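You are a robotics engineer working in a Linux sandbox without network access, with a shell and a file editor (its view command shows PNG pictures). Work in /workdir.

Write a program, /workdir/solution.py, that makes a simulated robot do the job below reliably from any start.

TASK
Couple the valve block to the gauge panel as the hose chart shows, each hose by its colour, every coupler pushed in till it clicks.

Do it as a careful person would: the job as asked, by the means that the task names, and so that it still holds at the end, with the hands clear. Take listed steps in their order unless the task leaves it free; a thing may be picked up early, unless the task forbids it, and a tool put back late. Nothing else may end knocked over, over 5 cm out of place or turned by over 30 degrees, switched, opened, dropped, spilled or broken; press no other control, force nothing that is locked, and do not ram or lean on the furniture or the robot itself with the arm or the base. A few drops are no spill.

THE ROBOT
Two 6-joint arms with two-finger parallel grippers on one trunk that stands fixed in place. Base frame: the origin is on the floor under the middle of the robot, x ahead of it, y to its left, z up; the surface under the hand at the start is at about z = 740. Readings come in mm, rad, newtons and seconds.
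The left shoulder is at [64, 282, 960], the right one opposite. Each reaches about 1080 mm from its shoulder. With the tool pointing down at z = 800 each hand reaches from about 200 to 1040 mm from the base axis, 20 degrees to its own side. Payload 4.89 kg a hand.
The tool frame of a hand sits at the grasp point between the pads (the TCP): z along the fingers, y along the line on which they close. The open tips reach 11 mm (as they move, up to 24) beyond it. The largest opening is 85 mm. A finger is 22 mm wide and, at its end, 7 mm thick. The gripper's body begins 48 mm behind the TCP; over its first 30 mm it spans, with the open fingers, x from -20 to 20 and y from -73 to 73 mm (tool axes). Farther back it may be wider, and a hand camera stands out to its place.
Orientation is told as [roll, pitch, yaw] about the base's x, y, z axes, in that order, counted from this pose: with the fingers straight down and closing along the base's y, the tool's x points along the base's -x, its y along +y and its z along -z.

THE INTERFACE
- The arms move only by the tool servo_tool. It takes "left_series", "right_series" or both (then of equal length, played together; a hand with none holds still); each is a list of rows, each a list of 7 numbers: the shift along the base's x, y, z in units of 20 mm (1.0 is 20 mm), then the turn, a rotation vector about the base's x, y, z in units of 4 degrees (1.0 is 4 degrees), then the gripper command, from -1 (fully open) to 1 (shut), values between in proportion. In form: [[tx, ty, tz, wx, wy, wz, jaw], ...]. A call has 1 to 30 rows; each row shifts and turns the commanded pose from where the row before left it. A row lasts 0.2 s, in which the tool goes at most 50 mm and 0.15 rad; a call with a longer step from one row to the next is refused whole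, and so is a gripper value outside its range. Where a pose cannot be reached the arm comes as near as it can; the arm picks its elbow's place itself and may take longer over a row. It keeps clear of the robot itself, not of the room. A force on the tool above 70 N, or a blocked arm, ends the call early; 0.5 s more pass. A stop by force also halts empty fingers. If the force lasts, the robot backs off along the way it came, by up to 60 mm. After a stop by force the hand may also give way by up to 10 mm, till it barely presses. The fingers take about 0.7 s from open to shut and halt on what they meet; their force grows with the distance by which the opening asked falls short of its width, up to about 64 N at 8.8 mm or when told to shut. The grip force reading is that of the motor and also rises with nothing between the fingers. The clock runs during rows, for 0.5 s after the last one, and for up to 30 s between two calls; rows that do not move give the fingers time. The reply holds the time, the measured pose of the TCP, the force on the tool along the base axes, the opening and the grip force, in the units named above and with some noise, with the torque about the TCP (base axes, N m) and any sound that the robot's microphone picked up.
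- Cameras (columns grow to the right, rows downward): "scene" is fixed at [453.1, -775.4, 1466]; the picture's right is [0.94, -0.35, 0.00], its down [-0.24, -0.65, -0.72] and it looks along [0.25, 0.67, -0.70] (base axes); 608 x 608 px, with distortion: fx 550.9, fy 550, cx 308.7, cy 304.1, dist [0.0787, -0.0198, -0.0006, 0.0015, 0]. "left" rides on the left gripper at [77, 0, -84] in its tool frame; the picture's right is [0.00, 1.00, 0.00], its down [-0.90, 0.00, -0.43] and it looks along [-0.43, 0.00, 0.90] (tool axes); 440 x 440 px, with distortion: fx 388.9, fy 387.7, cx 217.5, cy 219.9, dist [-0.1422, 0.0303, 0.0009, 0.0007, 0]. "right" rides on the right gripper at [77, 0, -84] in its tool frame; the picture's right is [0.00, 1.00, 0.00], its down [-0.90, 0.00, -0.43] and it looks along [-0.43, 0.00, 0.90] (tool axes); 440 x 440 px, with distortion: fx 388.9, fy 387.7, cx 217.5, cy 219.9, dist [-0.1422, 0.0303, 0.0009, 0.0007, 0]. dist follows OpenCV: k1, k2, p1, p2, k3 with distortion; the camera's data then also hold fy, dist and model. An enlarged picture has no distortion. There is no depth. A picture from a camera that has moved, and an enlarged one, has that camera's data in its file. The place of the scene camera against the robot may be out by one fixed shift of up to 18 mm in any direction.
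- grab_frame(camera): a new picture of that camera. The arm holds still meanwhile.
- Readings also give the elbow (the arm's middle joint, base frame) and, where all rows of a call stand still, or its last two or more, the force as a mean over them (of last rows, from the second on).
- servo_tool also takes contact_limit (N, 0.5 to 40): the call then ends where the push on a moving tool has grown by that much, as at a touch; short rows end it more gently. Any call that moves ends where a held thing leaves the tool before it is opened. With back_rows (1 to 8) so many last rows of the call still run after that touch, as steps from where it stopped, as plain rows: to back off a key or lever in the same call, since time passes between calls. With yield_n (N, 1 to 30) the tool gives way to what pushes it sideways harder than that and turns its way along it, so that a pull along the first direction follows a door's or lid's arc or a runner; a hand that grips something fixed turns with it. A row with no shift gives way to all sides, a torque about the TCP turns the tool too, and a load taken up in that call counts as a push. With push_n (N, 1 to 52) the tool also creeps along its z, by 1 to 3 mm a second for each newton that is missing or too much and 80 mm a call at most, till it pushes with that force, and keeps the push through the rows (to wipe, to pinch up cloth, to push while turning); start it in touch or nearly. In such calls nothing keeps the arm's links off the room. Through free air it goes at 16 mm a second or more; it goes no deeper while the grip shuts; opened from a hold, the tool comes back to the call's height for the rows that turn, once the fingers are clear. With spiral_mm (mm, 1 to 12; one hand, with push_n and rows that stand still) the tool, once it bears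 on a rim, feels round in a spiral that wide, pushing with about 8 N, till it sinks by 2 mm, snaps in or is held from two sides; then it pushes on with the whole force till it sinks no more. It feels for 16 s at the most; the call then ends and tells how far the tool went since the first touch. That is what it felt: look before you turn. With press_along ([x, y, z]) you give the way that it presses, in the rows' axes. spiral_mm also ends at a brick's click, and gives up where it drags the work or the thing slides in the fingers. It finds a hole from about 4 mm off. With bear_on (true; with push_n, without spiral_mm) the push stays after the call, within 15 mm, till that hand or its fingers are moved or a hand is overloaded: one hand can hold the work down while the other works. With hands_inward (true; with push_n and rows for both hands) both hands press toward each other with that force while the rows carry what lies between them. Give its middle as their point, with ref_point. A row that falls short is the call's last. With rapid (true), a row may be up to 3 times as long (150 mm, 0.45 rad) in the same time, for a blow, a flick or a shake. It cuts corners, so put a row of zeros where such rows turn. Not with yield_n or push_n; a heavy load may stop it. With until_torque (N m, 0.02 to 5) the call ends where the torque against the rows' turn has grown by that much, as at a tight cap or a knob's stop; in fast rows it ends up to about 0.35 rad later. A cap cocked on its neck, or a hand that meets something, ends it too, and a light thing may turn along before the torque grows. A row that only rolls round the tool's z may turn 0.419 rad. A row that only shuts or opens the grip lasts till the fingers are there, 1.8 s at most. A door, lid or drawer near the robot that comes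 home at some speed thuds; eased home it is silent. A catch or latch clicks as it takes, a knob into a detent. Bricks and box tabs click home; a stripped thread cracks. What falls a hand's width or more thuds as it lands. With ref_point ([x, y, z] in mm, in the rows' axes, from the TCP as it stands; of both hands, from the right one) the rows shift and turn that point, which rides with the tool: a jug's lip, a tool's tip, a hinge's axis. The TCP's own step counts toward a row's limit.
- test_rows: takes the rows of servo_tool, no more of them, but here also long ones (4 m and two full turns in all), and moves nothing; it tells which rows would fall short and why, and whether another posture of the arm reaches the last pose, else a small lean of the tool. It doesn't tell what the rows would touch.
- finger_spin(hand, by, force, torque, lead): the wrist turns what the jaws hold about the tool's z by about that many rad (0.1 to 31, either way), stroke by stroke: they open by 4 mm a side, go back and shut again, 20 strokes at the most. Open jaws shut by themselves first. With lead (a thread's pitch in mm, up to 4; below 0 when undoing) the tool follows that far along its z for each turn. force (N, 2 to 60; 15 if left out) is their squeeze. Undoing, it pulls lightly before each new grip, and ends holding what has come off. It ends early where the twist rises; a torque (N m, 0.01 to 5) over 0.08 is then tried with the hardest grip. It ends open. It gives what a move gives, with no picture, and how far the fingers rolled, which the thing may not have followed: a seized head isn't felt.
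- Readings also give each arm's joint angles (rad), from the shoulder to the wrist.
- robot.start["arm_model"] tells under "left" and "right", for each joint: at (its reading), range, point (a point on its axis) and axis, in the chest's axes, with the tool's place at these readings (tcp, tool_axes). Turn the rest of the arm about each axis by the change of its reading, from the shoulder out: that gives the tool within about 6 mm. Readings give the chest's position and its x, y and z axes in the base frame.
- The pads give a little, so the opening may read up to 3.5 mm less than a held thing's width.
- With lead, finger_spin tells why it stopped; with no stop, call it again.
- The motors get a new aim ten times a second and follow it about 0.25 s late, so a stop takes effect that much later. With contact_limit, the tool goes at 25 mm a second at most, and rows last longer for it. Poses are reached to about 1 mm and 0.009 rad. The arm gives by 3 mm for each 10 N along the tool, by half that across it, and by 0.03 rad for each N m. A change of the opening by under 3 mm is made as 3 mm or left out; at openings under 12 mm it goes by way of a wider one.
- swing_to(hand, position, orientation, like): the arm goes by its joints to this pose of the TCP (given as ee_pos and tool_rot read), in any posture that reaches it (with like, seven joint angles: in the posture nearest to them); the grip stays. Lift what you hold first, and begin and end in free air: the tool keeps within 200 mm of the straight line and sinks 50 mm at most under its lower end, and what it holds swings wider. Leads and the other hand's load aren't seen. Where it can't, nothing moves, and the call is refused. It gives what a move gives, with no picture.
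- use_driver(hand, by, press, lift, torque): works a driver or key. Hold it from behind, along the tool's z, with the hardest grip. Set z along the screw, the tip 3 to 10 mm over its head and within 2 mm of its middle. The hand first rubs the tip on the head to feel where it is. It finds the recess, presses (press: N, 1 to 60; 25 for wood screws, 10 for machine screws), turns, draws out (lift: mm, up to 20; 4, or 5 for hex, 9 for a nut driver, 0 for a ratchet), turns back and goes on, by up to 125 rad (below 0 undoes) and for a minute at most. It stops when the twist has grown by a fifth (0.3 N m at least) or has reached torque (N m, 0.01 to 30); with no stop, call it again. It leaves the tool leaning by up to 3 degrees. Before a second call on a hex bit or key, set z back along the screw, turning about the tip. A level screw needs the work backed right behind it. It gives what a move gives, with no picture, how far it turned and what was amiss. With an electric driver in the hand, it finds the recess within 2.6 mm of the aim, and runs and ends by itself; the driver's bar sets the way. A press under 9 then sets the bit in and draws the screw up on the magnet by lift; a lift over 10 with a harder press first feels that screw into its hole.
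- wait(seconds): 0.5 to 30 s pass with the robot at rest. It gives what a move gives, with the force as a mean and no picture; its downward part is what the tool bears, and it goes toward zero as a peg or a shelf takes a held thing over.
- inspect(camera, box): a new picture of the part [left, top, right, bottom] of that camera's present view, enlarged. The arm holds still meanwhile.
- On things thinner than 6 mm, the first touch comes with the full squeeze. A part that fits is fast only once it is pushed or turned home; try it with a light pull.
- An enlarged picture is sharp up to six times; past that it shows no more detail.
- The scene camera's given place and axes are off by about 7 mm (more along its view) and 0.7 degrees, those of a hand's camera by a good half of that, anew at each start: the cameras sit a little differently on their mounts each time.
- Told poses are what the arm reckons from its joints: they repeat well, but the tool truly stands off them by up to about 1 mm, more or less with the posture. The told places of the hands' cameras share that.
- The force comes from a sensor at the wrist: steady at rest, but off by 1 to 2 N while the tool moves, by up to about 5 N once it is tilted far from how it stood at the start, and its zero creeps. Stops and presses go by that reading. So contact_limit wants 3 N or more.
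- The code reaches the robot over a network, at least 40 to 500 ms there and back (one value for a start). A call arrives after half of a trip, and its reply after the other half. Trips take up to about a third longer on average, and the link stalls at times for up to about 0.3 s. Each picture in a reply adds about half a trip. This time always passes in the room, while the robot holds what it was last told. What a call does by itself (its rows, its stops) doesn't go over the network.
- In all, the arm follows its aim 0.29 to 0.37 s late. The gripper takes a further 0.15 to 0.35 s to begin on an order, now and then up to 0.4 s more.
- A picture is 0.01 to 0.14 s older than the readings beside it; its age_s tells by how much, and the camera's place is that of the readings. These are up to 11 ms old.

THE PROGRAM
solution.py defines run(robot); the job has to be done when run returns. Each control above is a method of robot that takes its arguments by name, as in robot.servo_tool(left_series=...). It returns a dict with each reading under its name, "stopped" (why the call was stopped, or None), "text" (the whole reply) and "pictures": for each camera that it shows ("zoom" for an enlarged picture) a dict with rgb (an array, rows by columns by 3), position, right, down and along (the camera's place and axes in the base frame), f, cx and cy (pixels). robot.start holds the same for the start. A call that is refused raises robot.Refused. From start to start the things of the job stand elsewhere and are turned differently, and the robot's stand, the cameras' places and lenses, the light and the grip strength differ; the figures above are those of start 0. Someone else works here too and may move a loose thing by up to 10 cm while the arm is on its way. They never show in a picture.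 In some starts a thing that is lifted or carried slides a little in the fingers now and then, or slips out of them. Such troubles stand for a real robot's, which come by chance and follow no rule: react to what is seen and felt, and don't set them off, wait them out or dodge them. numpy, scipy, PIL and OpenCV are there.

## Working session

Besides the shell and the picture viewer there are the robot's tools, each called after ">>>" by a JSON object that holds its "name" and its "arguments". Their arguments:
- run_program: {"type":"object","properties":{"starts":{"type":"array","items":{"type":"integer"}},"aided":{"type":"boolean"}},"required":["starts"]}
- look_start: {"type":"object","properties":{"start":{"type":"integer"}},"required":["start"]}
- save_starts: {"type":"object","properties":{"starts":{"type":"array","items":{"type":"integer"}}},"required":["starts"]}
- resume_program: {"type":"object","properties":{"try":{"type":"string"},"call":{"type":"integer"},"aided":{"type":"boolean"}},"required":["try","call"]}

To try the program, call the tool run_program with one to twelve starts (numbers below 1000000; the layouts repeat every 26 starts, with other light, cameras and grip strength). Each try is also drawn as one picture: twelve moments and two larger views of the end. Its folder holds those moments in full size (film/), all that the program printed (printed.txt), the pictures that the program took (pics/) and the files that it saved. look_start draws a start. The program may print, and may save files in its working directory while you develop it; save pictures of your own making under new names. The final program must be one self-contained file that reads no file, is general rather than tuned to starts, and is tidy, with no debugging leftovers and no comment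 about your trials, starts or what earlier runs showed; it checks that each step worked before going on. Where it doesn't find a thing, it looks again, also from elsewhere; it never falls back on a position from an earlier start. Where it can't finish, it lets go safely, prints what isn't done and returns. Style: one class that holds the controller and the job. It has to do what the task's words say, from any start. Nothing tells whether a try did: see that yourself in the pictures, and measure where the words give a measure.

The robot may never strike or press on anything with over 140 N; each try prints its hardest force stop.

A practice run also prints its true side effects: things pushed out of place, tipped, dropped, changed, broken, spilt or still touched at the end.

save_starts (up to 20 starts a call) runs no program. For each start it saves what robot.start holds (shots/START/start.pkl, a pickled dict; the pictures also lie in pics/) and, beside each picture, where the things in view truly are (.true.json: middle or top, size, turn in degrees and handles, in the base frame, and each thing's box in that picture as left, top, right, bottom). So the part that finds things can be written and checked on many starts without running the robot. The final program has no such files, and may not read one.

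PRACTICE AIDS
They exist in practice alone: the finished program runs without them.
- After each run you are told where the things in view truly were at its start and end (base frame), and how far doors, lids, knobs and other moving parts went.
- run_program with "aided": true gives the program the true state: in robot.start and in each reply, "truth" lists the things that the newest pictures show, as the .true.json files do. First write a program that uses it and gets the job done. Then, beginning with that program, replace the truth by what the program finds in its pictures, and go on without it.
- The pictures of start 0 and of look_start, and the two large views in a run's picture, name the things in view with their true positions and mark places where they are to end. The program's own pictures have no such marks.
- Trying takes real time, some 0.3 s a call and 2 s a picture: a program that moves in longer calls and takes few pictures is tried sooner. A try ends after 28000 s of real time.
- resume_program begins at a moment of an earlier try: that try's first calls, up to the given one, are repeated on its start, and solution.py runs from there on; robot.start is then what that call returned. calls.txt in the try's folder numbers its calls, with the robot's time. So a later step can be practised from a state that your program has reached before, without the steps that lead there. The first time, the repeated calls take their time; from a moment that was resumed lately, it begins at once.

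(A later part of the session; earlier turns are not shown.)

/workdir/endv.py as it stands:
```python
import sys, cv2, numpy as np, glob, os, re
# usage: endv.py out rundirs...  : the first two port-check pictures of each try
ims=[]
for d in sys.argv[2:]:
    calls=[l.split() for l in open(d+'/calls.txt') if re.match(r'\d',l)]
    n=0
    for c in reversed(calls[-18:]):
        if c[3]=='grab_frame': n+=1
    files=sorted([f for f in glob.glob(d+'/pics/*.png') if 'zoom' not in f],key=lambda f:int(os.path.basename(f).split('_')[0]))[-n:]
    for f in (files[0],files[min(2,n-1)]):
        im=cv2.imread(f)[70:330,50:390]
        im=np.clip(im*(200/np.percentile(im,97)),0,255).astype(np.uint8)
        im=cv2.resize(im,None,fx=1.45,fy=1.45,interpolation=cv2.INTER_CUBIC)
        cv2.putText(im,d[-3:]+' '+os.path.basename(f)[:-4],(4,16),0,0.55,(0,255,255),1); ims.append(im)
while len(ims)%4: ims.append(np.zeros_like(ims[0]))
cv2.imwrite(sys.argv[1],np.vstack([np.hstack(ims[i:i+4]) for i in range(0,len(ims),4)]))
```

View /workdir/v/a.png

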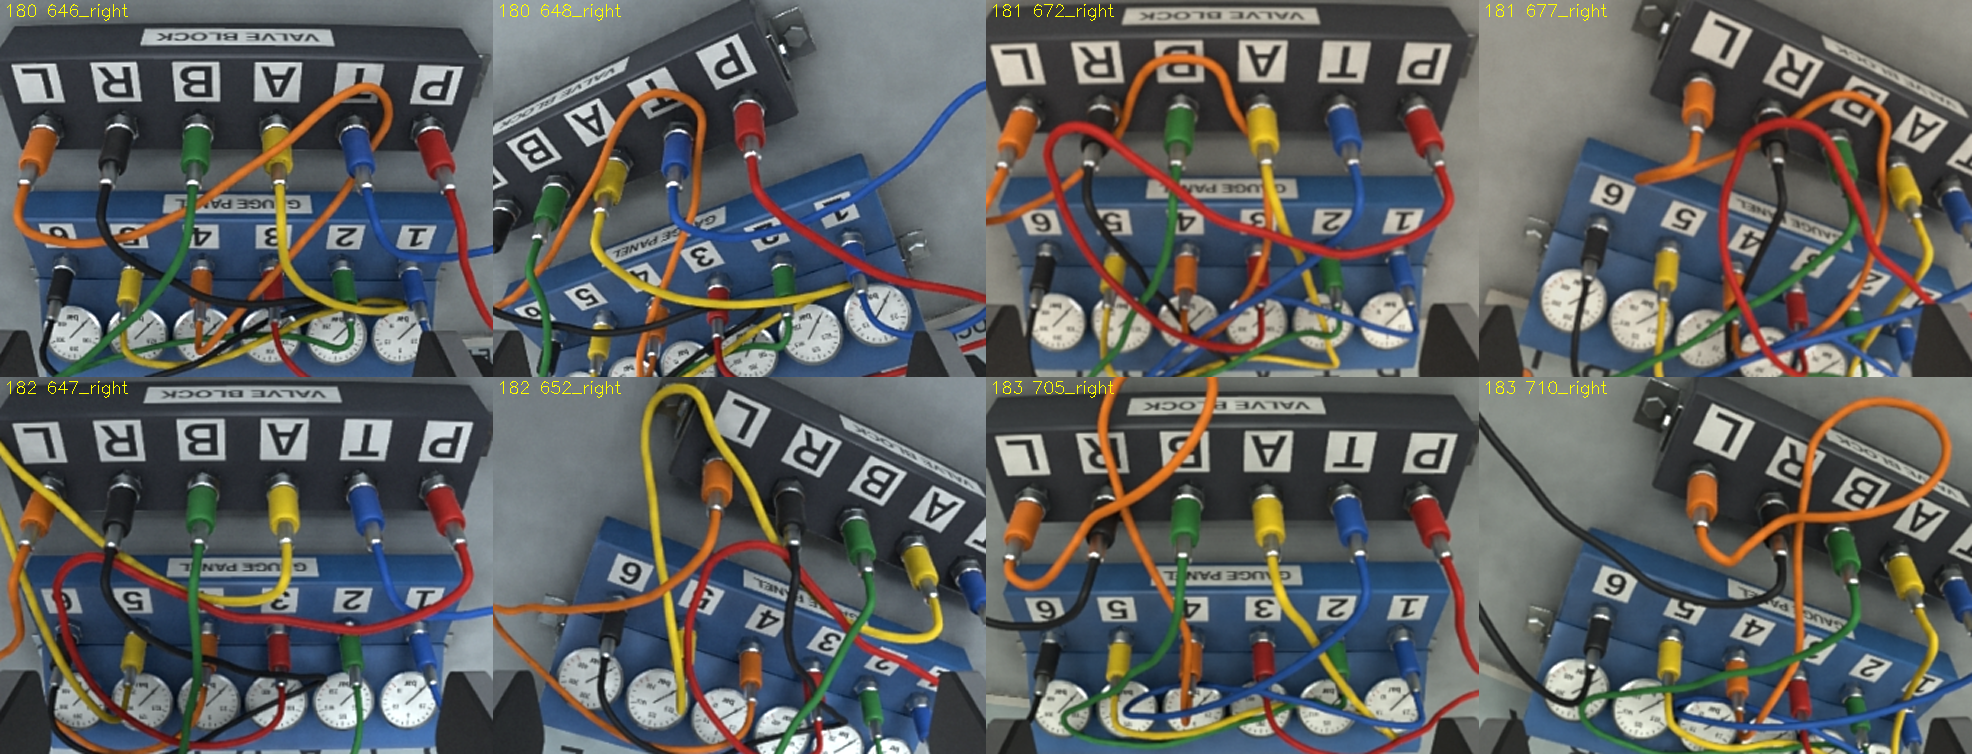

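View /workdir/v/b.png

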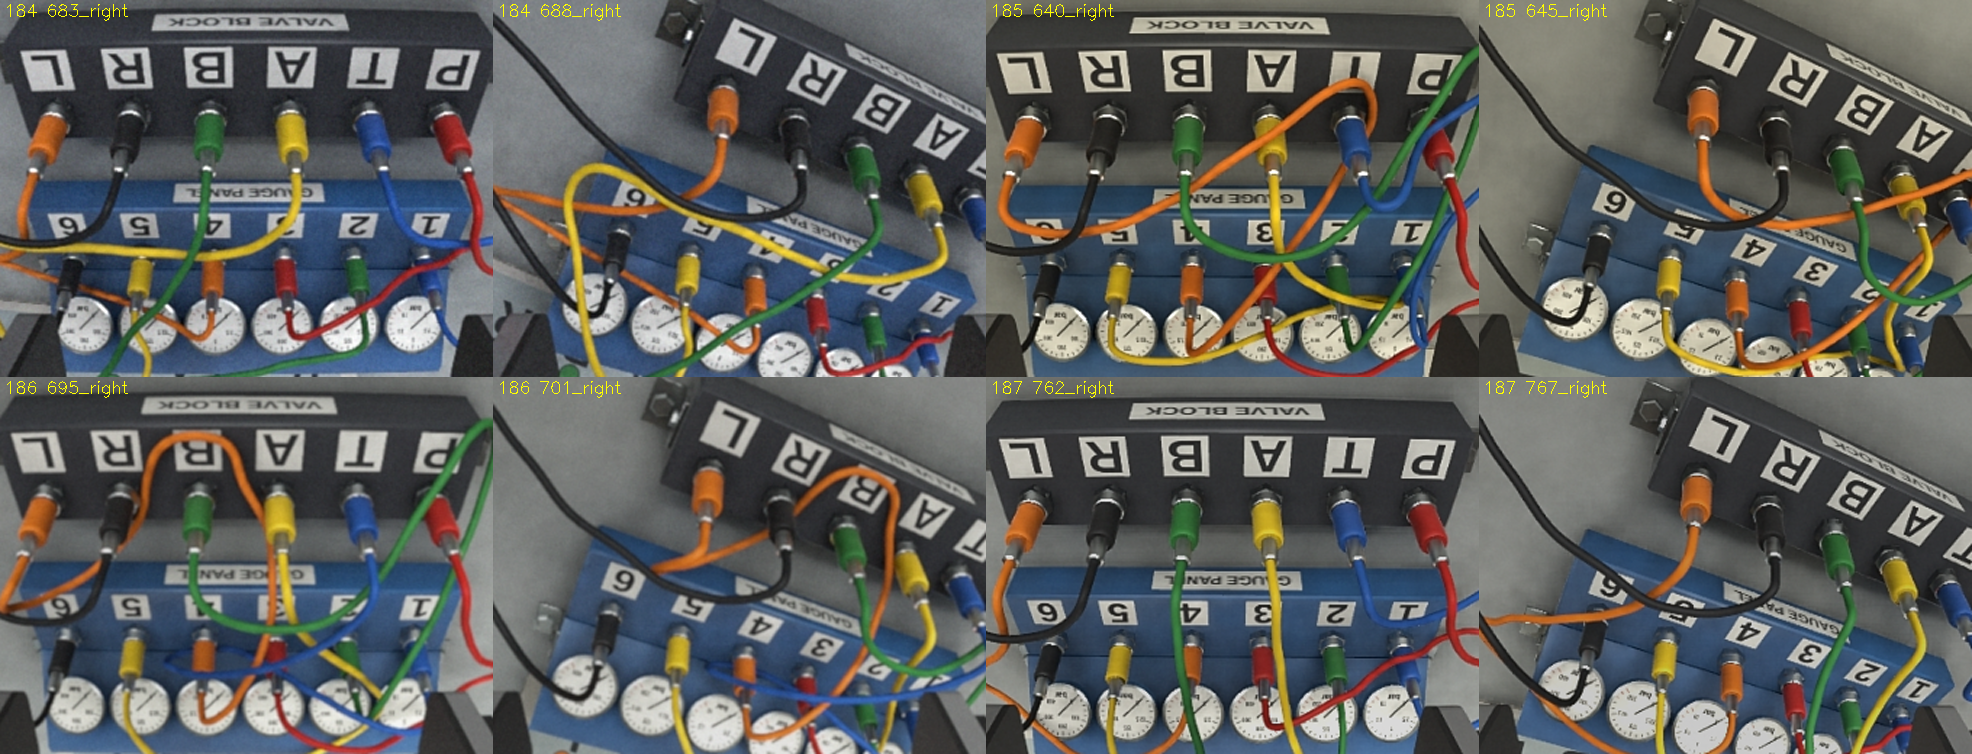

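View /workdir/v/c.png

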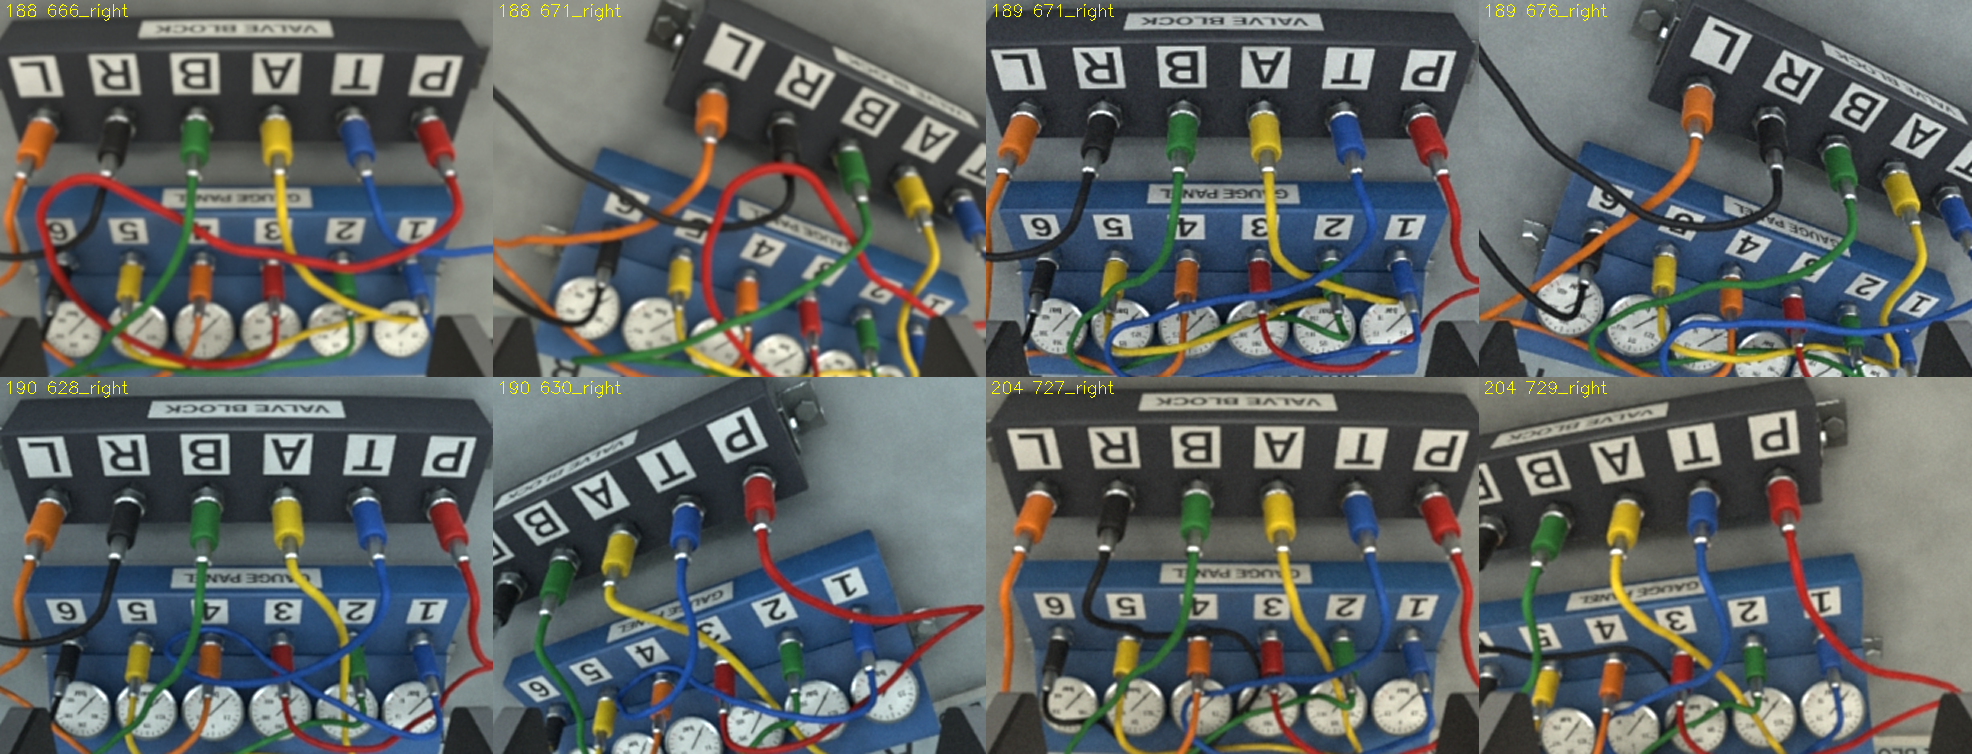

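>>> {"name": "run_program", "arguments": {"starts": [191,192,193,194,195,196,197,198,199,200,201,202], "aided": false}}

```text
start 191: the program ran to its end; ended at 1246 s after 604 calls; force stops 0; side effects: none; picture: runs/042_start191/film.png
truly, at the start (base frame, mm): red test hose middle [918.0, -488.0, 743.0]; red coupler middle [776.0, -430.0, 748.0], turned -105.0 degrees; red coupler middle [766.0, -468.0, 748.0], turned -105.0 degrees; blue test hose middle [948.0, 293.0, 743.0]; blue coupler middle [795.0, 297.0, 748.0], turned -84.0 degrees; blue coupler middle [799.0, 258.0, 748.0], turned -84.0 degrees; yellow test hose middle [892.0, 78.0, 743.0]; yellow coupler middle [747.0, 103.0, 748.0], turned -104.0 degrees; yellow coupler middle [737.0, 64.0, 748.0], turned -104.0 degrees; green test hose middle [806.0, -597.0, 743.0]; green coupler middle [659.0, -555.0, 748.0], turned -98.0 degrees; green coupler middle [653.0, -595.0, 748.0], turned -98.0 degrees; black test hose middle [903.0, 184.0, 743.0]; black coupler middle [750.0, 184.0, 748.0], turned -82.0 degrees; black coupler middle [755.0, 144.0, 748.0], turned -82.0 degrees; orange test hose middle [847.0, -369.0, 743.0]
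truly, at the end (base frame, mm): red test hose middle [858.0, 17.0, 815.0]; red coupler middle [748.0, -15.0, 812.0], turned -81.0 degrees; red coupler middle [886.0, -102.0, 804.0], turned 93.0 degrees; blue test hose middle [843.0, -107.0, 827.0]; blue coupler middle [886.0, 5.0, 804.0], turned 54.0 degrees; blue coupler middle [748.0, -61.0, 812.0], turned -92.0 degrees; yellow test hose middle [870.0, -88.0, 832.0]; yellow coupler middle [748.0, -107.0, 812.0], turned -93.0 degrees; yellow coupler middle [886.0, -211.0, 804.0], turned 57.0 degrees; green test hose middle [873.0, -172.0, 860.0]; green coupler middle [886.0, -49.0, 804.0], turned 96.0 degrees; green coupler middle [748.0, -153.0, 812.0], turned -91.0 degrees; black test hose middle [859.0, -154.0, 834.0]; black coupler middle [748.0, -199.0, 812.0], turned -88.0 degrees; black coupler middle [886.0, -265.0, 804.0], turned 60.0 degrees; orange test hose middle [866.0, -268.0, 825.0]
All six hoses are coupled.

start 192: the program ran to its end; ended at 1155 s after 587 calls; force stops 0; side effects: none; picture: runs/042_start192/film.png
truly, at the start (base frame, mm): red test hose middle [839.0, -337.0, 743.0]; red coupler middle [688.0, -365.0, 748.0], turned -76.0 degrees; red coupler middle [696.0, -390.0, 748.0], turned -71.0 degrees; blue test hose middle [707.0, 426.0, 743.0]; blue coupler middle [554.0, 415.0, 748.0], turned -78.0 degrees; blue coupler middle [563.0, 376.0, 748.0], turned -78.0 degrees; yellow test hose middle [824.0, 197.0, 755.0]; yellow coupler middle [675.0, 196.0, 748.0], turned -64.0 degrees; yellow coupler middle [692.0, 160.0, 748.0], turned -64.0 degrees; green test hose middle [711.0, -442.0, 743.0]; green coupler middle [560.0, -422.0, 748.0], turned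 -90.0 degrees; green coupler middle [560.0, -462.0, 748.0], turned -90.0 degrees; black test hose middle [755.0, 236.0, 743.0]; black coupler middle [622.0, 312.0, 748.0], turned -112.0 degrees; black coupler middle [607.0, 275.0, 748.0], turned -112.0 degrees; orange test hose middle [711.0, -262.0, 743.0]
truly, at the end (base frame, mm): red test hose middle [692.0, -37.0, 867.0]; red coupler middle [786.0, -3.0, 804.0], turned 91.0 degrees; blue test hose middle [754.0, -5.0, 845.0]; yellow test hose middle [779.0, -3.0, 844.0]; yellow coupler middle [786.0, -110.0, 804.0], turned -8.0 degrees; green test hose middle [786.0, -69.0, 857.0]; green coupler middle [786.0, 52.0, 804.0], turned 153.0 degrees; black test hose middle [762.0, -49.0, 855.0]; black coupler middle [786.0, -164.0, 804.0], turned 50.0 degrees; orange test hose middle [680.0, -29.0, 833.0]; orange coupler middle [648.0, -144.0, 812.0], turned -88.0 degrees; orange coupler middle [786.0, -57.0, 804.0], turned 138.0 degrees; parts scale tare button middle [626.0, 790.0, 864.0], slid to -0.0 (shut 0.0, open 2.0)
truly, parts that move: parts scale tare button slides from 0 (shut) to 2 (open) mm: -0 at the start, -0 to -0 on the way, -0 at the end
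Trouble: the fingers met something beside the red coupler
All six hoses are coupled.

start 193: the program ran to its end; ended at 1551 s after 675 calls; force stops 0; side effects: none; picture: runs/042_start193/film.png
truly, at the start (base frame, mm): red test hose middle [820.0, -482.0, 743.0]; red coupler middle [674.0, -440.0, 748.0], turned -101.0 degrees; red coupler middle [665.0, -480.0, 748.0], turned -93.0 degrees; blue test hose middle [853.0, 377.0, 743.0]; blue coupler middle [715.0, 310.0, 748.0], turned -56.0 degrees; blue coupler middle [738.0, 277.0, 748.0], turned -56.0 degrees; yellow test hose middle [838.0, 79.0, 743.0]; yellow coupler middle [708.0, 128.0, 748.0], turned -126.0 degrees; yellow coupler middle [685.0, 95.0, 748.0], turned -126.0 degrees; green test hose middle [886.0, -601.0, 743.0]; green coupler middle [746.0, -540.0, 748.0], turned -106.0 degrees; green coupler middle [735.0, -579.0, 748.0], turned -106.0 degrees; black test hose middle [790.0, 246.0, 743.0]; black coupler middle [638.0, 233.0, 748.0], turned -78.0 degrees; black coupler middle [646.0, 194.0, 748.0], turned -78.0 degrees; orange test hose middle [741.0, -385.0, 743.0]
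truly, at the end (base frame, mm): red test hose middle [750.0, -142.0, 872.0]; red coupler middle [836.0, -103.0, 804.0], turned 105.0 degrees; red coupler middle [698.0, -15.0, 812.0], turned -97.0 degrees; blue test hose middle [806.0, -101.0, 838.0]; blue coupler middle [836.0, 5.0, 804.0], turned 44.0 degrees; blue coupler middle [698.0, -61.0, 812.0], turned -91.0 degrees; yellow test hose middle [741.0, -225.0, 869.0]; yellow coupler middle [698.0, -107.0, 812.0], turned 38.0 degrees; yellow coupler middle [836.0, -211.0, 804.0], turned -83.0 degrees; green test hose middle [829.0, -160.0, 842.0]; green coupler middle [836.0, -48.0, 804.0], turned 152.0 degrees; green coupler middle [698.0, -153.0, 812.0], turned -90.0 degrees; black test hose middle [808.0, -153.0, 825.0]; black coupler middle [698.0, -199.0, 812.0], turned -85.0 degrees; black coupler middle [836.0, -265.0, 804.0], turned 58.0 degrees; orange test hose middle [731.0, -128.0, 826.0]
Trouble: the right arm could not go on
Trouble: the coupler slipped out of the fingers
Trouble: the coupler did not click at port 3
All six hoses are coupled.

start 194: the program ran to its end; ended at 1966 s after 792 calls; force stops 0; side effects: none; picture: runs/042_start194/film.png
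truly, at the start (base frame, mm): red test hose middle [823.0, -417.0, 743.0]; red coupler middle [674.0, -382.0, 748.0], turned -95.0 degrees; red coupler middle [670.0, -422.0, 748.0], turned -95.0 degrees; blue test hose middle [891.0, 343.0, 743.0]; blue coupler middle [742.0, 380.0, 748.0], turned -96.0 degrees; blue coupler middle [738.0, 341.0, 748.0], turned -96.0 degrees; yellow test hose middle [918.0, 184.0, 744.0]; yellow coupler middle [766.0, 181.0, 748.0], turned -83.0 degrees; yellow coupler middle [770.0, 141.0, 748.0], turned -82.0 degrees; green test hose middle [913.0, -540.0, 743.0]; green coupler middle [788.0, -452.0, 748.0], turned -118.0 degrees; green coupler middle [769.0, -487.0, 748.0], turned -118.0 degrees; black test hose middle [888.0, 245.0, 745.0]; black coupler middle [740.0, 283.0, 748.0], turned -100.0 degrees; black coupler middle [736.0, 251.0, 748.0], turned -98.0 degrees; orange test hose middle [896.0, -310.0, 743.0]
truly, at the end (base frame, mm): red test hose middle [859.0, 64.0, 812.0]; red coupler middle [748.0, 35.0, 812.0], turned -89.0 degrees; red coupler middle [886.0, -53.0, 804.0], turned 77.0 degrees; blue test hose middle [779.0, 78.0, 792.0]; blue coupler middle [748.0, -11.0, 812.0], turned 46.0 degrees; blue coupler middle [886.0, 55.0, 804.0], turned 172.0 degrees; yellow test hose middle [778.0, -178.0, 836.0]; yellow coupler middle [886.0, -161.0, 804.0], turned 96.0 degrees; yellow coupler middle [748.0, -57.0, 812.0], turned -99.0 degrees; green test hose middle [888.0, -112.0, 845.0]; green coupler middle [886.0, 1.0, 804.0], turned 147.0 degrees; green coupler middle [748.0, -103.0, 812.0], turned -91.0 degrees; black test hose middle [836.0, -250.0, 877.0]; black coupler middle [886.0, -215.0, 804.0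], turned -8.0 degrees; black coupler middle [748.0, -149.0, 812.0], turned -172.0 degrees; orange test hose middle [782.0, -81.0, 835.0]
Trouble: the coupler did not click at port A
Trouble: the right and the left arm could not go on
Trouble: the hanging end of the black hose was not within reach
Trouble: no coupler stands in port 6
Trouble: the right and the left arm could not go on
Trouble: the hanging end of the blue hose was not within reach
Trouble: the coupler did not click at port 2
All six hoses are coupled.

start 195: the program ran to its end; ended at 1438 s after 694 calls; force stops 0; side effects: none; picture: runs/042_start195/film.png
truly, at the start (base frame, mm): red test hose middle [867.0, -294.0, 744.0]; red coupler middle [714.0, -290.0, 748.0], turned -82.0 degrees; red coupler middle [718.0, -330.0, 748.0], turned -87.0 degrees; blue test hose middle [820.0, 437.0, 744.0]; blue coupler middle [671.0, 473.0, 748.0], turned -97.0 degrees; blue coupler middle [668.0, 432.0, 748.0], turned -95.0 degrees; yellow test hose middle [851.0, 238.0, 743.0]; yellow coupler middle [707.0, 277.0, 748.0], turned -106.0 degrees; yellow coupler middle [696.0, 238.0, 748.0], turned -106.0 degrees; green test hose middle [937.0, -446.0, 743.0]; green coupler middle [815.0, -354.0, 748.0], turned -119.0 degrees; green coupler middle [795.0, -389.0, 748.0], turned -119.0 degrees; black test hose middle [881.0, 437.0, 746.0]; black coupler middle [738.0, 372.0, 748.0], turned -64.0 degrees; black coupler middle [771.0, 337.0, 748.0], turned -57.0 degrees; orange test hose middle [937.0, -254.0, 744.0]
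truly, at the end (base frame, mm): red test hose middle [861.0, 166.0, 825.0]; red coupler middle [748.0, 135.0, 812.0], turned -90.0 degrees; red coupler middle [886.0, 47.0, 804.0], turned 86.0 degrees; blue test hose middle [822.0, 194.0, 813.0]; blue coupler middle [748.0, 89.0, 812.0], turned -88.0 degrees; blue coupler middle [886.0, 155.0, 804.0], turned 25.0 degrees; yellow test hose middle [783.0, -67.0, 823.0]; yellow coupler middle [886.0, -61.0, 804.0], turned 9.0 degrees; yellow coupler middle [748.0, 43.0, 812.0], turned -98.0 degrees; green test hose middle [878.0, 6.0, 911.0]; green coupler middle [749.0, -3.0, 812.0], turned -91.0 degrees; green coupler middle [886.0, 100.0, 804.0], turned 63.0 degrees; black test hose middle [799.0, -162.0, 860.0]; black coupler middle [886.0, -115.0, 804.0], turned 76.0 degrees; black coupler middle [748.0, -49.0, 812.0], turned -95.0 degrees; orange test hose middle [875.0, -119.0, 836.0]
Trouble: the right arm could not go on
Trouble: the fingers met something beside the orange coupler
Trouble: the fingers met something beside the red coupler
Trouble: the coupler did not click at port 2
All six hoses are coupled.

start 196: the program ran to its end; ended at 1365 s after 647 calls; force stops 0; side effects: none; picture: runs/042_start196/film.png
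truly, at the start (base frame, mm): red test hose middle [856.0, -353.0, 743.0]; red coupler middle [706.0, -323.0, 748.0], turned -94.0 degrees; red coupler middle [704.0, -363.0, 748.0], turned -94.0 degrees; blue test hose middle [944.0, 367.0, 744.0]; blue coupler middle [798.0, 430.0, 748.0], turned -104.0 degrees; blue coupler middle [805.0, 402.0, 749.0], turned -117.0 degrees; yellow test hose middle [938.0, 208.0, 743.0]; yellow coupler middle [786.0, 230.0, 748.0], turned -91.0 degrees; yellow coupler middle [786.0, 190.0, 748.0], turned -91.0 degrees; green test hose middle [835.0, -503.0, 743.0]; green coupler middle [713.0, -410.0, 748.0], turned -120.0 degrees; green coupler middle [693.0, -445.0, 748.0], turned -120.0 degrees; black test hose middle [860.0, 394.0, 745.0]; black coupler middle [728.0, 319.0, 748.0], turned -54.0 degrees; black coupler middle [751.0, 286.0, 748.0], turned -54.0 degrees; orange test hose middle [809.0, -212.0, 744.0]
truly, at the end (base frame, mm): red test hose middle [859.0, 116.0, 816.0]; red coupler middle [748.0, 85.0, 812.0], turned -90.0 degrees; red coupler middle [886.0, -3.0, 804.0], turned 87.0 degrees; blue test hose middle [832.0, 136.0, 818.0]; blue coupler middle [886.0, 105.0, 804.0], turned -164.0 degrees; blue coupler middle [748.0, 39.0, 812.0], turned 92.0 degrees; yellow test hose middle [774.0, -117.0, 824.0]; yellow coupler middle [886.0, -111.0, 804.0], turned 45.0 degrees; yellow coupler middle [748.0, -7.0, 812.0], turned -99.0 degrees; green test hose middle [862.0, -70.0, 853.0]; green coupler middle [886.0, 51.0, 804.0], turned 84.0 degrees; green coupler middle [748.0, -53.0, 812.0], turned -90.0 degrees; black test hose middle [796.0, -198.0, 815.0]; black coupler middle [886.0, -165.0, 804.0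], turned 51.0 degrees; black coupler middle [748.0, -99.0, 812.0], turned -93.0 degrees; orange test hose middle [818.0, -47.0, 822.0]
Trouble: the fingers met something beside the blue coupler
Trouble: the fingers met something beside the blue coupler
All six hoses are coupled.

start 197: the program ran to its end; ended at 2993 s after 1393 calls; force stops 0; side effects: none; picture: runs/042_start197/film.png
truly, at the start (base frame, mm): red test hose middle [753.0, -327.0, 743.0]; red coupler middle [600.0, -326.0, 748.0], turned -83.0 degrees; red coupler middle [605.0, -366.0, 748.0], turned -83.0 degrees; blue test hose middle [750.0, 489.0, 743.0]; blue coupler middle [613.0, 421.0, 748.0], turned -56.0 degrees; blue coupler middle [635.0, 388.0, 748.0], turned -56.0 degrees; yellow test hose middle [709.0, 45.0, 761.0]; yellow coupler middle [618.0, 154.0, 748.0], turned -107.0 degrees; yellow coupler middle [606.0, 116.0, 748.0], turned -107.0 degrees; green test hose middle [825.0, -544.0, 743.0]; green coupler middle [691.0, -469.0, 748.0], turned -111.0 degrees; green coupler middle [677.0, -506.0, 748.0], turned -111.0 degrees; black test hose middle [833.0, 289.0, 743.0]; black coupler middle [688.0, 337.0, 748.0], turned -101.0 degrees; black coupler middle [680.0, 298.0, 748.0], turned -100.0 degrees; orange test hose middle [823.0, -241.0, 743.0]
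truly, at the end (base frame, mm): red test hose middle [808.0, 114.0, 811.0]; red coupler middle [698.0, 85.0, 812.0], turned -86.0 degrees; red coupler middle [836.0, -4.0, 805.0], turned 79.0 degrees; blue test hose middle [764.0, 141.0, 803.0]; blue coupler middle [698.0, 40.0, 812.0], turned -87.0 degrees; blue coupler middle [836.0, 105.0, 804.0], turned 26.0 degrees; yellow test hose middle [748.0, -29.0, 804.0]; yellow coupler middle [836.0, -111.0, 804.0], turned -57.0 degrees; yellow coupler middle [698.0, -6.0, 813.0], turned -91.0 degrees; green test hose middle [762.0, 5.0, 828.0]; green coupler middle [836.0, 52.0, 804.0], turned 76.0 degrees; green coupler middle [698.0, -53.0, 812.0], turned 175.0 degrees; black test hose middle [747.0, -208.0, 845.0]; black coupler middle [836.0, -165.0, 804.0], turned 72.0 degrees; black coupler middle [698.0, -99.0, 812.0], turned -91.0 degrees; orange test hose middle [755.0, -52.0, 816.0]
truly, parts that move: parts scale tare button slides from 0 (shut) to 2 (open) mm: -0 at the start, -0 to -0 on the way, -0 at the end
Trouble: the hanging end of the orange hose was not within reach
Trouble: no coupler stands in port B
Trouble: the left hand is caught
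Trouble: the left arm could not go on
Trouble: the left arm could not go on
Trouble: the left arm could not go on
Trouble: the left arm could not go on
Trouble: the left arm could not go on
Trouble: the left arm could not go on
Trouble: the left arm could not go on
Trouble: the left arm could not go on
Trouble: the left arm could not go on
Trouble: the left arm could not go on
Trouble: the left arm could not go on
Trouble: the left arm could not go on
Trouble: the hanging end of the green hose was not within reach
Trouble: the hanging end of the green hose was not found
Trouble: no coupler stands in port B
Trouble: the hanging end of the green hose was not within reach
Trouble: the hanging end of the green hose was not within reach
Trouble: no coupler stands in port 2
Trouble: the hanging end of the green hose was not within reach
Trouble: the hanging end of the green hose was not within reach
Trouble: the hanging end of the green hose was not within reach
Trouble: the coupler did not click at port 2
Trouble: no coupler stands in port 2
Trouble: the hanging end of the green hose was not found
Trouble: the hanging end of the green hose was not found
Trouble: the coupler did not click at port 2
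All six hoses are coupled.

start 198: the program ran to its end; ended at 1314 s after 640 calls; force stops 0; side effects: none; picture: runs/042_start198/film.png
truly, at the start (base frame, mm): red test hose middle [792.0, -372.0, 743.0]; red coupler middle [643.0, -334.0, 748.0], turned -97.0 degrees; red coupler middle [638.0, -373.0, 748.0], turned -97.0 degrees; blue test hose middle [794.0, 471.0, 743.0]; blue coupler middle [650.0, 421.0, 748.0], turned -63.0 degrees; blue coupler middle [668.0, 385.0, 748.0], turned -63.0 degrees; yellow test hose middle [845.0, 182.0, 743.0]; yellow coupler middle [699.0, 207.0, 748.0], turned -102.0 degrees; yellow coupler middle [691.0, 168.0, 748.0], turned -102.0 degrees; green test hose middle [827.0, -550.0, 743.0]; green coupler middle [704.0, -459.0, 748.0], turned -119.0 degrees; green coupler middle [685.0, -494.0, 748.0], turned -119.0 degrees; black test hose middle [801.0, 347.0, 743.0]; black coupler middle [657.0, 293.0, 748.0], turned -62.0 degrees; black coupler middle [676.0, 258.0, 748.0], turned -62.0 degrees; orange test hose middle [734.0, -209.0, 744.0]
truly, at the end (base frame, mm): red test hose middle [808.0, 115.0, 813.0]; red coupler middle [698.0, 85.0, 812.0], turned -83.0 degrees; red coupler middle [836.0, -3.0, 804.0], turned 86.0 degrees; blue test hose middle [792.0, -6.0, 827.0]; blue coupler middle [836.0, 105.0, 804.0], turned 43.0 degrees; blue coupler middle [698.0, 39.0, 812.0], turned -98.0 degrees; yellow test hose middle [726.0, -87.0, 830.0]; yellow coupler middle [836.0, -111.0, 804.0], turned 153.0 degrees; yellow coupler middle [698.0, -7.0, 812.0], turned 38.0 degrees; green test hose middle [813.0, -74.0, 852.0]; green coupler middle [836.0, 50.0, 804.0], turned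 88.0 degrees; green coupler middle [698.0, -53.0, 812.0], turned -90.0 degrees; black test hose middle [745.0, -210.0, 865.0]; black coupler middle [836.0, -165.0, 804.0], turned 70.0 degrees; black coupler middle [698.0, -99.0, 812.0], turned -93.0 degrees; orange test hose middle [843.0, -155.0, 869.0]
Trouble: the hanging end of the yellow hose was not within reach
All six hoses are coupled.

start 199: the program ran to its end; ended at 1216 s after 568 calls; force stops 0; side effects: none; picture: runs/042_start199/film.png
truly, at the start (base frame, mm): red test hose middle [770.0, -247.0, 743.0]; red coupler middle [617.0, -236.0, 748.0], turned -86.0 degrees; red coupler middle [619.0, -276.0, 748.0], turned -86.0 degrees; blue test hose middle [730.0, 513.0, 743.0]; blue coupler middle [578.0, 526.0, 748.0], turned -87.0 degrees; blue coupler middle [580.0, 486.0, 748.0], turned -87.0 degrees; yellow test hose middle [774.0, 299.0, 743.0]; yellow coupler middle [621.0, 309.0, 748.0], turned -86.0 degrees; yellow coupler middle [624.0, 270.0, 748.0], turned -86.0 degrees; green test hose middle [698.0, -302.0, 743.0]; green coupler middle [543.0, -309.0, 748.0], turned -64.0 degrees; green coupler middle [560.0, -345.0, 748.0], turned -64.0 degrees; black test hose middle [802.0, 430.0, 743.0]; black coupler middle [654.0, 391.0, 748.0], turned -68.0 degrees; black coupler middle [670.0, 354.0, 748.0], turned -68.0 degrees; orange test hose middle [765.0, -136.0, 743.0]
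truly, at the end (base frame, mm): red test hose middle [767.0, 210.0, 836.0]; red coupler middle [786.0, 97.0, 804.0], turned 67.0 degrees; blue test hose middle [745.0, 101.0, 837.0]; yellow test hose middle [765.0, 111.0, 837.0]; yellow coupler middle [786.0, -11.0, 804.0], turned 65.0 degrees; green test hose middle [789.0, 34.0, 847.0]; green coupler middle [786.0, 151.0, 804.0], turned 78.0 degrees; black test hose middle [696.0, -110.0, 855.0]; black coupler middle [786.0, -65.0, 804.0], turned 69.0 degrees; orange test hose middle [755.0, -73.0, 811.0]; orange coupler middle [786.0, 43.0, 804.0], turned 113.0 degrees
All six hoses are coupled.

start 200: the program ran to its end; ended at 1499 s after 612 calls; force stops 0; side effects: none; picture: runs/042_start200/film.png
truly, at the start (base frame, mm): red test hose middle [839.0, -273.0, 743.0]; red coupler middle [686.0, -283.0, 748.0], turned -79.0 degrees; red coupler middle [694.0, -322.0, 748.0], turned -79.0 degrees; blue test hose middle [943.0, 480.0, 743.0]; blue coupler middle [792.0, 462.0, 748.0], turned -76.0 degrees; blue coupler middle [801.0, 423.0, 748.0], turned -76.0 degrees; yellow test hose middle [811.0, 312.0, 746.0]; yellow coupler middle [674.0, 244.0, 748.0], turned -56.0 degrees; yellow coupler middle [696.0, 210.0, 748.0], turned -58.0 degrees; green test hose middle [914.0, -459.0, 743.0]; green coupler middle [767.0, -414.0, 748.0], turned -99.0 degrees; green coupler middle [761.0, -454.0, 748.0], turned -99.0 degrees; black test hose middle [876.0, 315.0, 745.0]; black coupler middle [727.0, 365.0, 748.0], turned -98.0 degrees; black coupler middle [726.0, 313.0, 748.0], turned -103.0 degrees; orange test hose middle [794.0, -129.0, 774.0]
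truly, at the end (base frame, mm): red test hose middle [794.0, 10.0, 866.0]; red coupler middle [886.0, 47.0, 804.0], turned 95.0 degrees; red coupler middle [748.0, 135.0, 812.0], turned -85.0 degrees; blue test hose middle [842.0, 45.0, 829.0]; blue coupler middle [886.0, 155.0, 805.0], turned 41.0 degrees; blue coupler middle [748.0, 89.0, 812.0], turned -94.0 degrees; yellow test hose middle [768.0, -46.0, 830.0]; yellow coupler middle [886.0, -61.0, 804.0], turned 47.0 degrees; yellow coupler middle [748.0, 43.0, 812.0], turned -91.0 degrees; green test hose middle [863.0, -22.0, 858.0]; green coupler middle [886.0, 101.0, 804.0], turned 78.0 degrees; green coupler middle [748.0, -3.0, 812.0], turned -86.0 degrees; black test hose middle [798.0, -162.0, 868.0]; black coupler middle [886.0, -115.0, 804.0], turned 80.0 degrees; black coupler middle [749.0, -49.0, 813.0], turned -97.0 degrees; orange test hose middle [897.0, -94.0, 870.0]
Trouble: the right and the left arm could not go on
All six hoses are coupled.

start 201: the program ran to its end; ended at 1237 s after 611 calls; force stops 0; side effects: none; picture: runs/042_start201/film.png
truly, at the start (base frame, mm): red test hose middle [742.0, -419.0, 743.0]; red coupler middle [597.0, -371.0, 748.0], turned -101.0 degrees; red coupler middle [589.0, -410.0, 748.0], turned -101.0 degrees; blue test hose middle [764.0, 326.0, 744.0]; blue coupler middle [625.0, 387.0, 748.0], turned -109.0 degrees; blue coupler middle [612.0, 348.0, 748.0], turned -104.0 degrees; yellow test hose middle [788.0, 254.0, 748.0]; yellow coupler middle [663.0, 172.0, 748.0], turned -51.0 degrees; yellow coupler middle [684.0, 138.0, 748.0], turned -50.0 degrees; green test hose middle [807.0, -570.0, 743.0]; green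 coupler middle [672.0, -498.0, 748.0], turned -110.0 degrees; green coupler middle [658.0, -535.0, 748.0], turned -110.0 degrees; black test hose middle [856.0, 294.0, 744.0]; black coupler middle [699.0, 282.0, 748.0], turned -87.0 degrees; black coupler middle [713.0, 259.0, 748.0], turned -83.0 degrees; orange test hose middle [787.0, -338.0, 743.0]
truly, at the end (base frame, mm): red test hose middle [808.0, 66.0, 812.0]; red coupler middle [698.0, 35.0, 812.0], turned -90.0 degrees; red coupler middle [836.0, -53.0, 804.0], turned 83.0 degrees; blue test hose middle [811.0, -48.0, 828.0]; blue coupler middle [836.0, 55.0, 804.0], turned 53.0 degrees; blue coupler middle [698.0, -11.0, 812.0], turned -92.0 degrees; yellow test hose middle [837.0, -45.0, 839.0]; yellow coupler middle [836.0, -161.0, 804.0], turned 95.0 degrees; yellow coupler middle [698.0, -56.0, 812.0], turned -90.0 degrees; green test hose middle [802.0, -123.0, 862.0]; green coupler middle [836.0, 1.0, 804.0], turned 91.0 degrees; green coupler middle [698.0, -103.0, 812.0], turned -91.0 degrees; black test hose middle [818.0, -106.0, 861.0]; black coupler middle [836.0, -215.0, 804.0], turned -108.0 degrees; black coupler middle [698.0, -149.0, 812.0], turned 95.0 degrees; orange test hose middle [731.0, -80.0, 834.0]
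truly, parts that move: parts scale tare button slides from 0 (shut) to 2 (open) mm: -0 at the start, -0 to -0 on the way, -0 at the end
Trouble: the coupler did not click at port 3
All six hoses are coupled.

start 202: the program ran to its end; ended at 2265 s after 879 calls; force stops 0; side effects: none; picture: runs/042_start202/film.png
truly, at the start (base frame, mm): red test hose middle [806.0, -480.0, 743.0]; red coupler middle [683.0, -389.0, 748.0], turned -119.0 degrees; red coupler middle [664.0, -424.0, 748.0], turned -119.0 degrees; blue test hose middle [825.0, 345.0, 743.0]; blue coupler middle [670.0, 328.0, 748.0], turned -79.0 degrees; blue coupler middle [688.0, 285.0, 748.0], turned -79.0 degrees; yellow test hose middle [702.0, 134.0, 743.0]; yellow coupler middle [553.0, 169.0, 748.0], turned -96.0 degrees; yellow coupler middle [549.0, 129.0, 748.0], turned -96.0 degrees; green test hose middle [710.0, -399.0, 746.0]; green coupler middle [560.0, -413.0, 748.0], turned -79.0 degrees; green coupler middle [567.0, -452.0, 748.0], turned -79.0 degrees; black test hose middle [718.0, 285.0, 744.0]; black coupler middle [565.0, 286.0, 748.0], turned -82.0 degrees; black coupler middle [569.0, 246.0, 748.0], turned -82.0 degrees; orange test hose middle [848.0, -305.0, 743.0]
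truly, at the end (base frame, mm): red test hose middle [753.0, 56.0, 830.0]; red coupler middle [648.0, 35.0, 812.0], turned -90.0 degrees; red coupler middle [786.0, -53.0, 804.0], turned 118.0 degrees; blue test hose middle [750.0, -54.0, 831.0]; blue coupler middle [786.0, 55.0, 804.0], turned 38.0 degrees; blue coupler middle [648.0, -11.0, 812.0], turned -101.0 degrees; yellow test hose middle [783.0, -46.0, 849.0]; yellow coupler middle [648.0, -57.0, 812.0], turned -91.0 degrees; yellow coupler middle [786.0, -161.0, 804.0], turned 23.0 degrees; green test hose middle [658.0, -15.0, 814.0]; green coupler middle [786.0, 1.0, 804.0], turned -55.0 degrees; green coupler middle [648.0, -103.0, 812.0], turned 158.0 degrees; black test hose middle [692.0, -155.0, 854.0]; black coupler middle [648.0, -149.0, 812.0], turned 45.0 degrees; black coupler middle [786.0, -215.0, 804.0], turned -148.0 degrees; orange test hose middle [688.0, -92.0, 838.0]
truly, parts that move: parts scale tare button slides from 0 (shut) to 2 (open) mm: -0 at the start, -0 to -0 on the way, -0 at the end
Trouble: the left and the right arm could not go on
Trouble: the hanging end of the green hose was not found
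Trouble: the hanging end of the green hose was not found
Trouble: the hanging end of the green hose was not within reach
Trouble: the right and the left arm could not go on
Trouble: the hanging end of the black hose was not within reach
Trouble: the left arm could not go on
Trouble: the coupler did not click at port T
Trouble: no coupler stands in port 3
All six hoses are coupled.
```

```bash
cd /workdir && cmp solution.py solution_v7b.py && cmp solution.py runs/042_start202/solution.py && echo same && python endv.py v/a.png runs/042_start19[1-4] && python endv.py v/b.png runs/042_start19[5-8] && python endv.py v/c.png runs/042_start199 runs/042_start20[0-2] && echo done
```

```text
same
done
```

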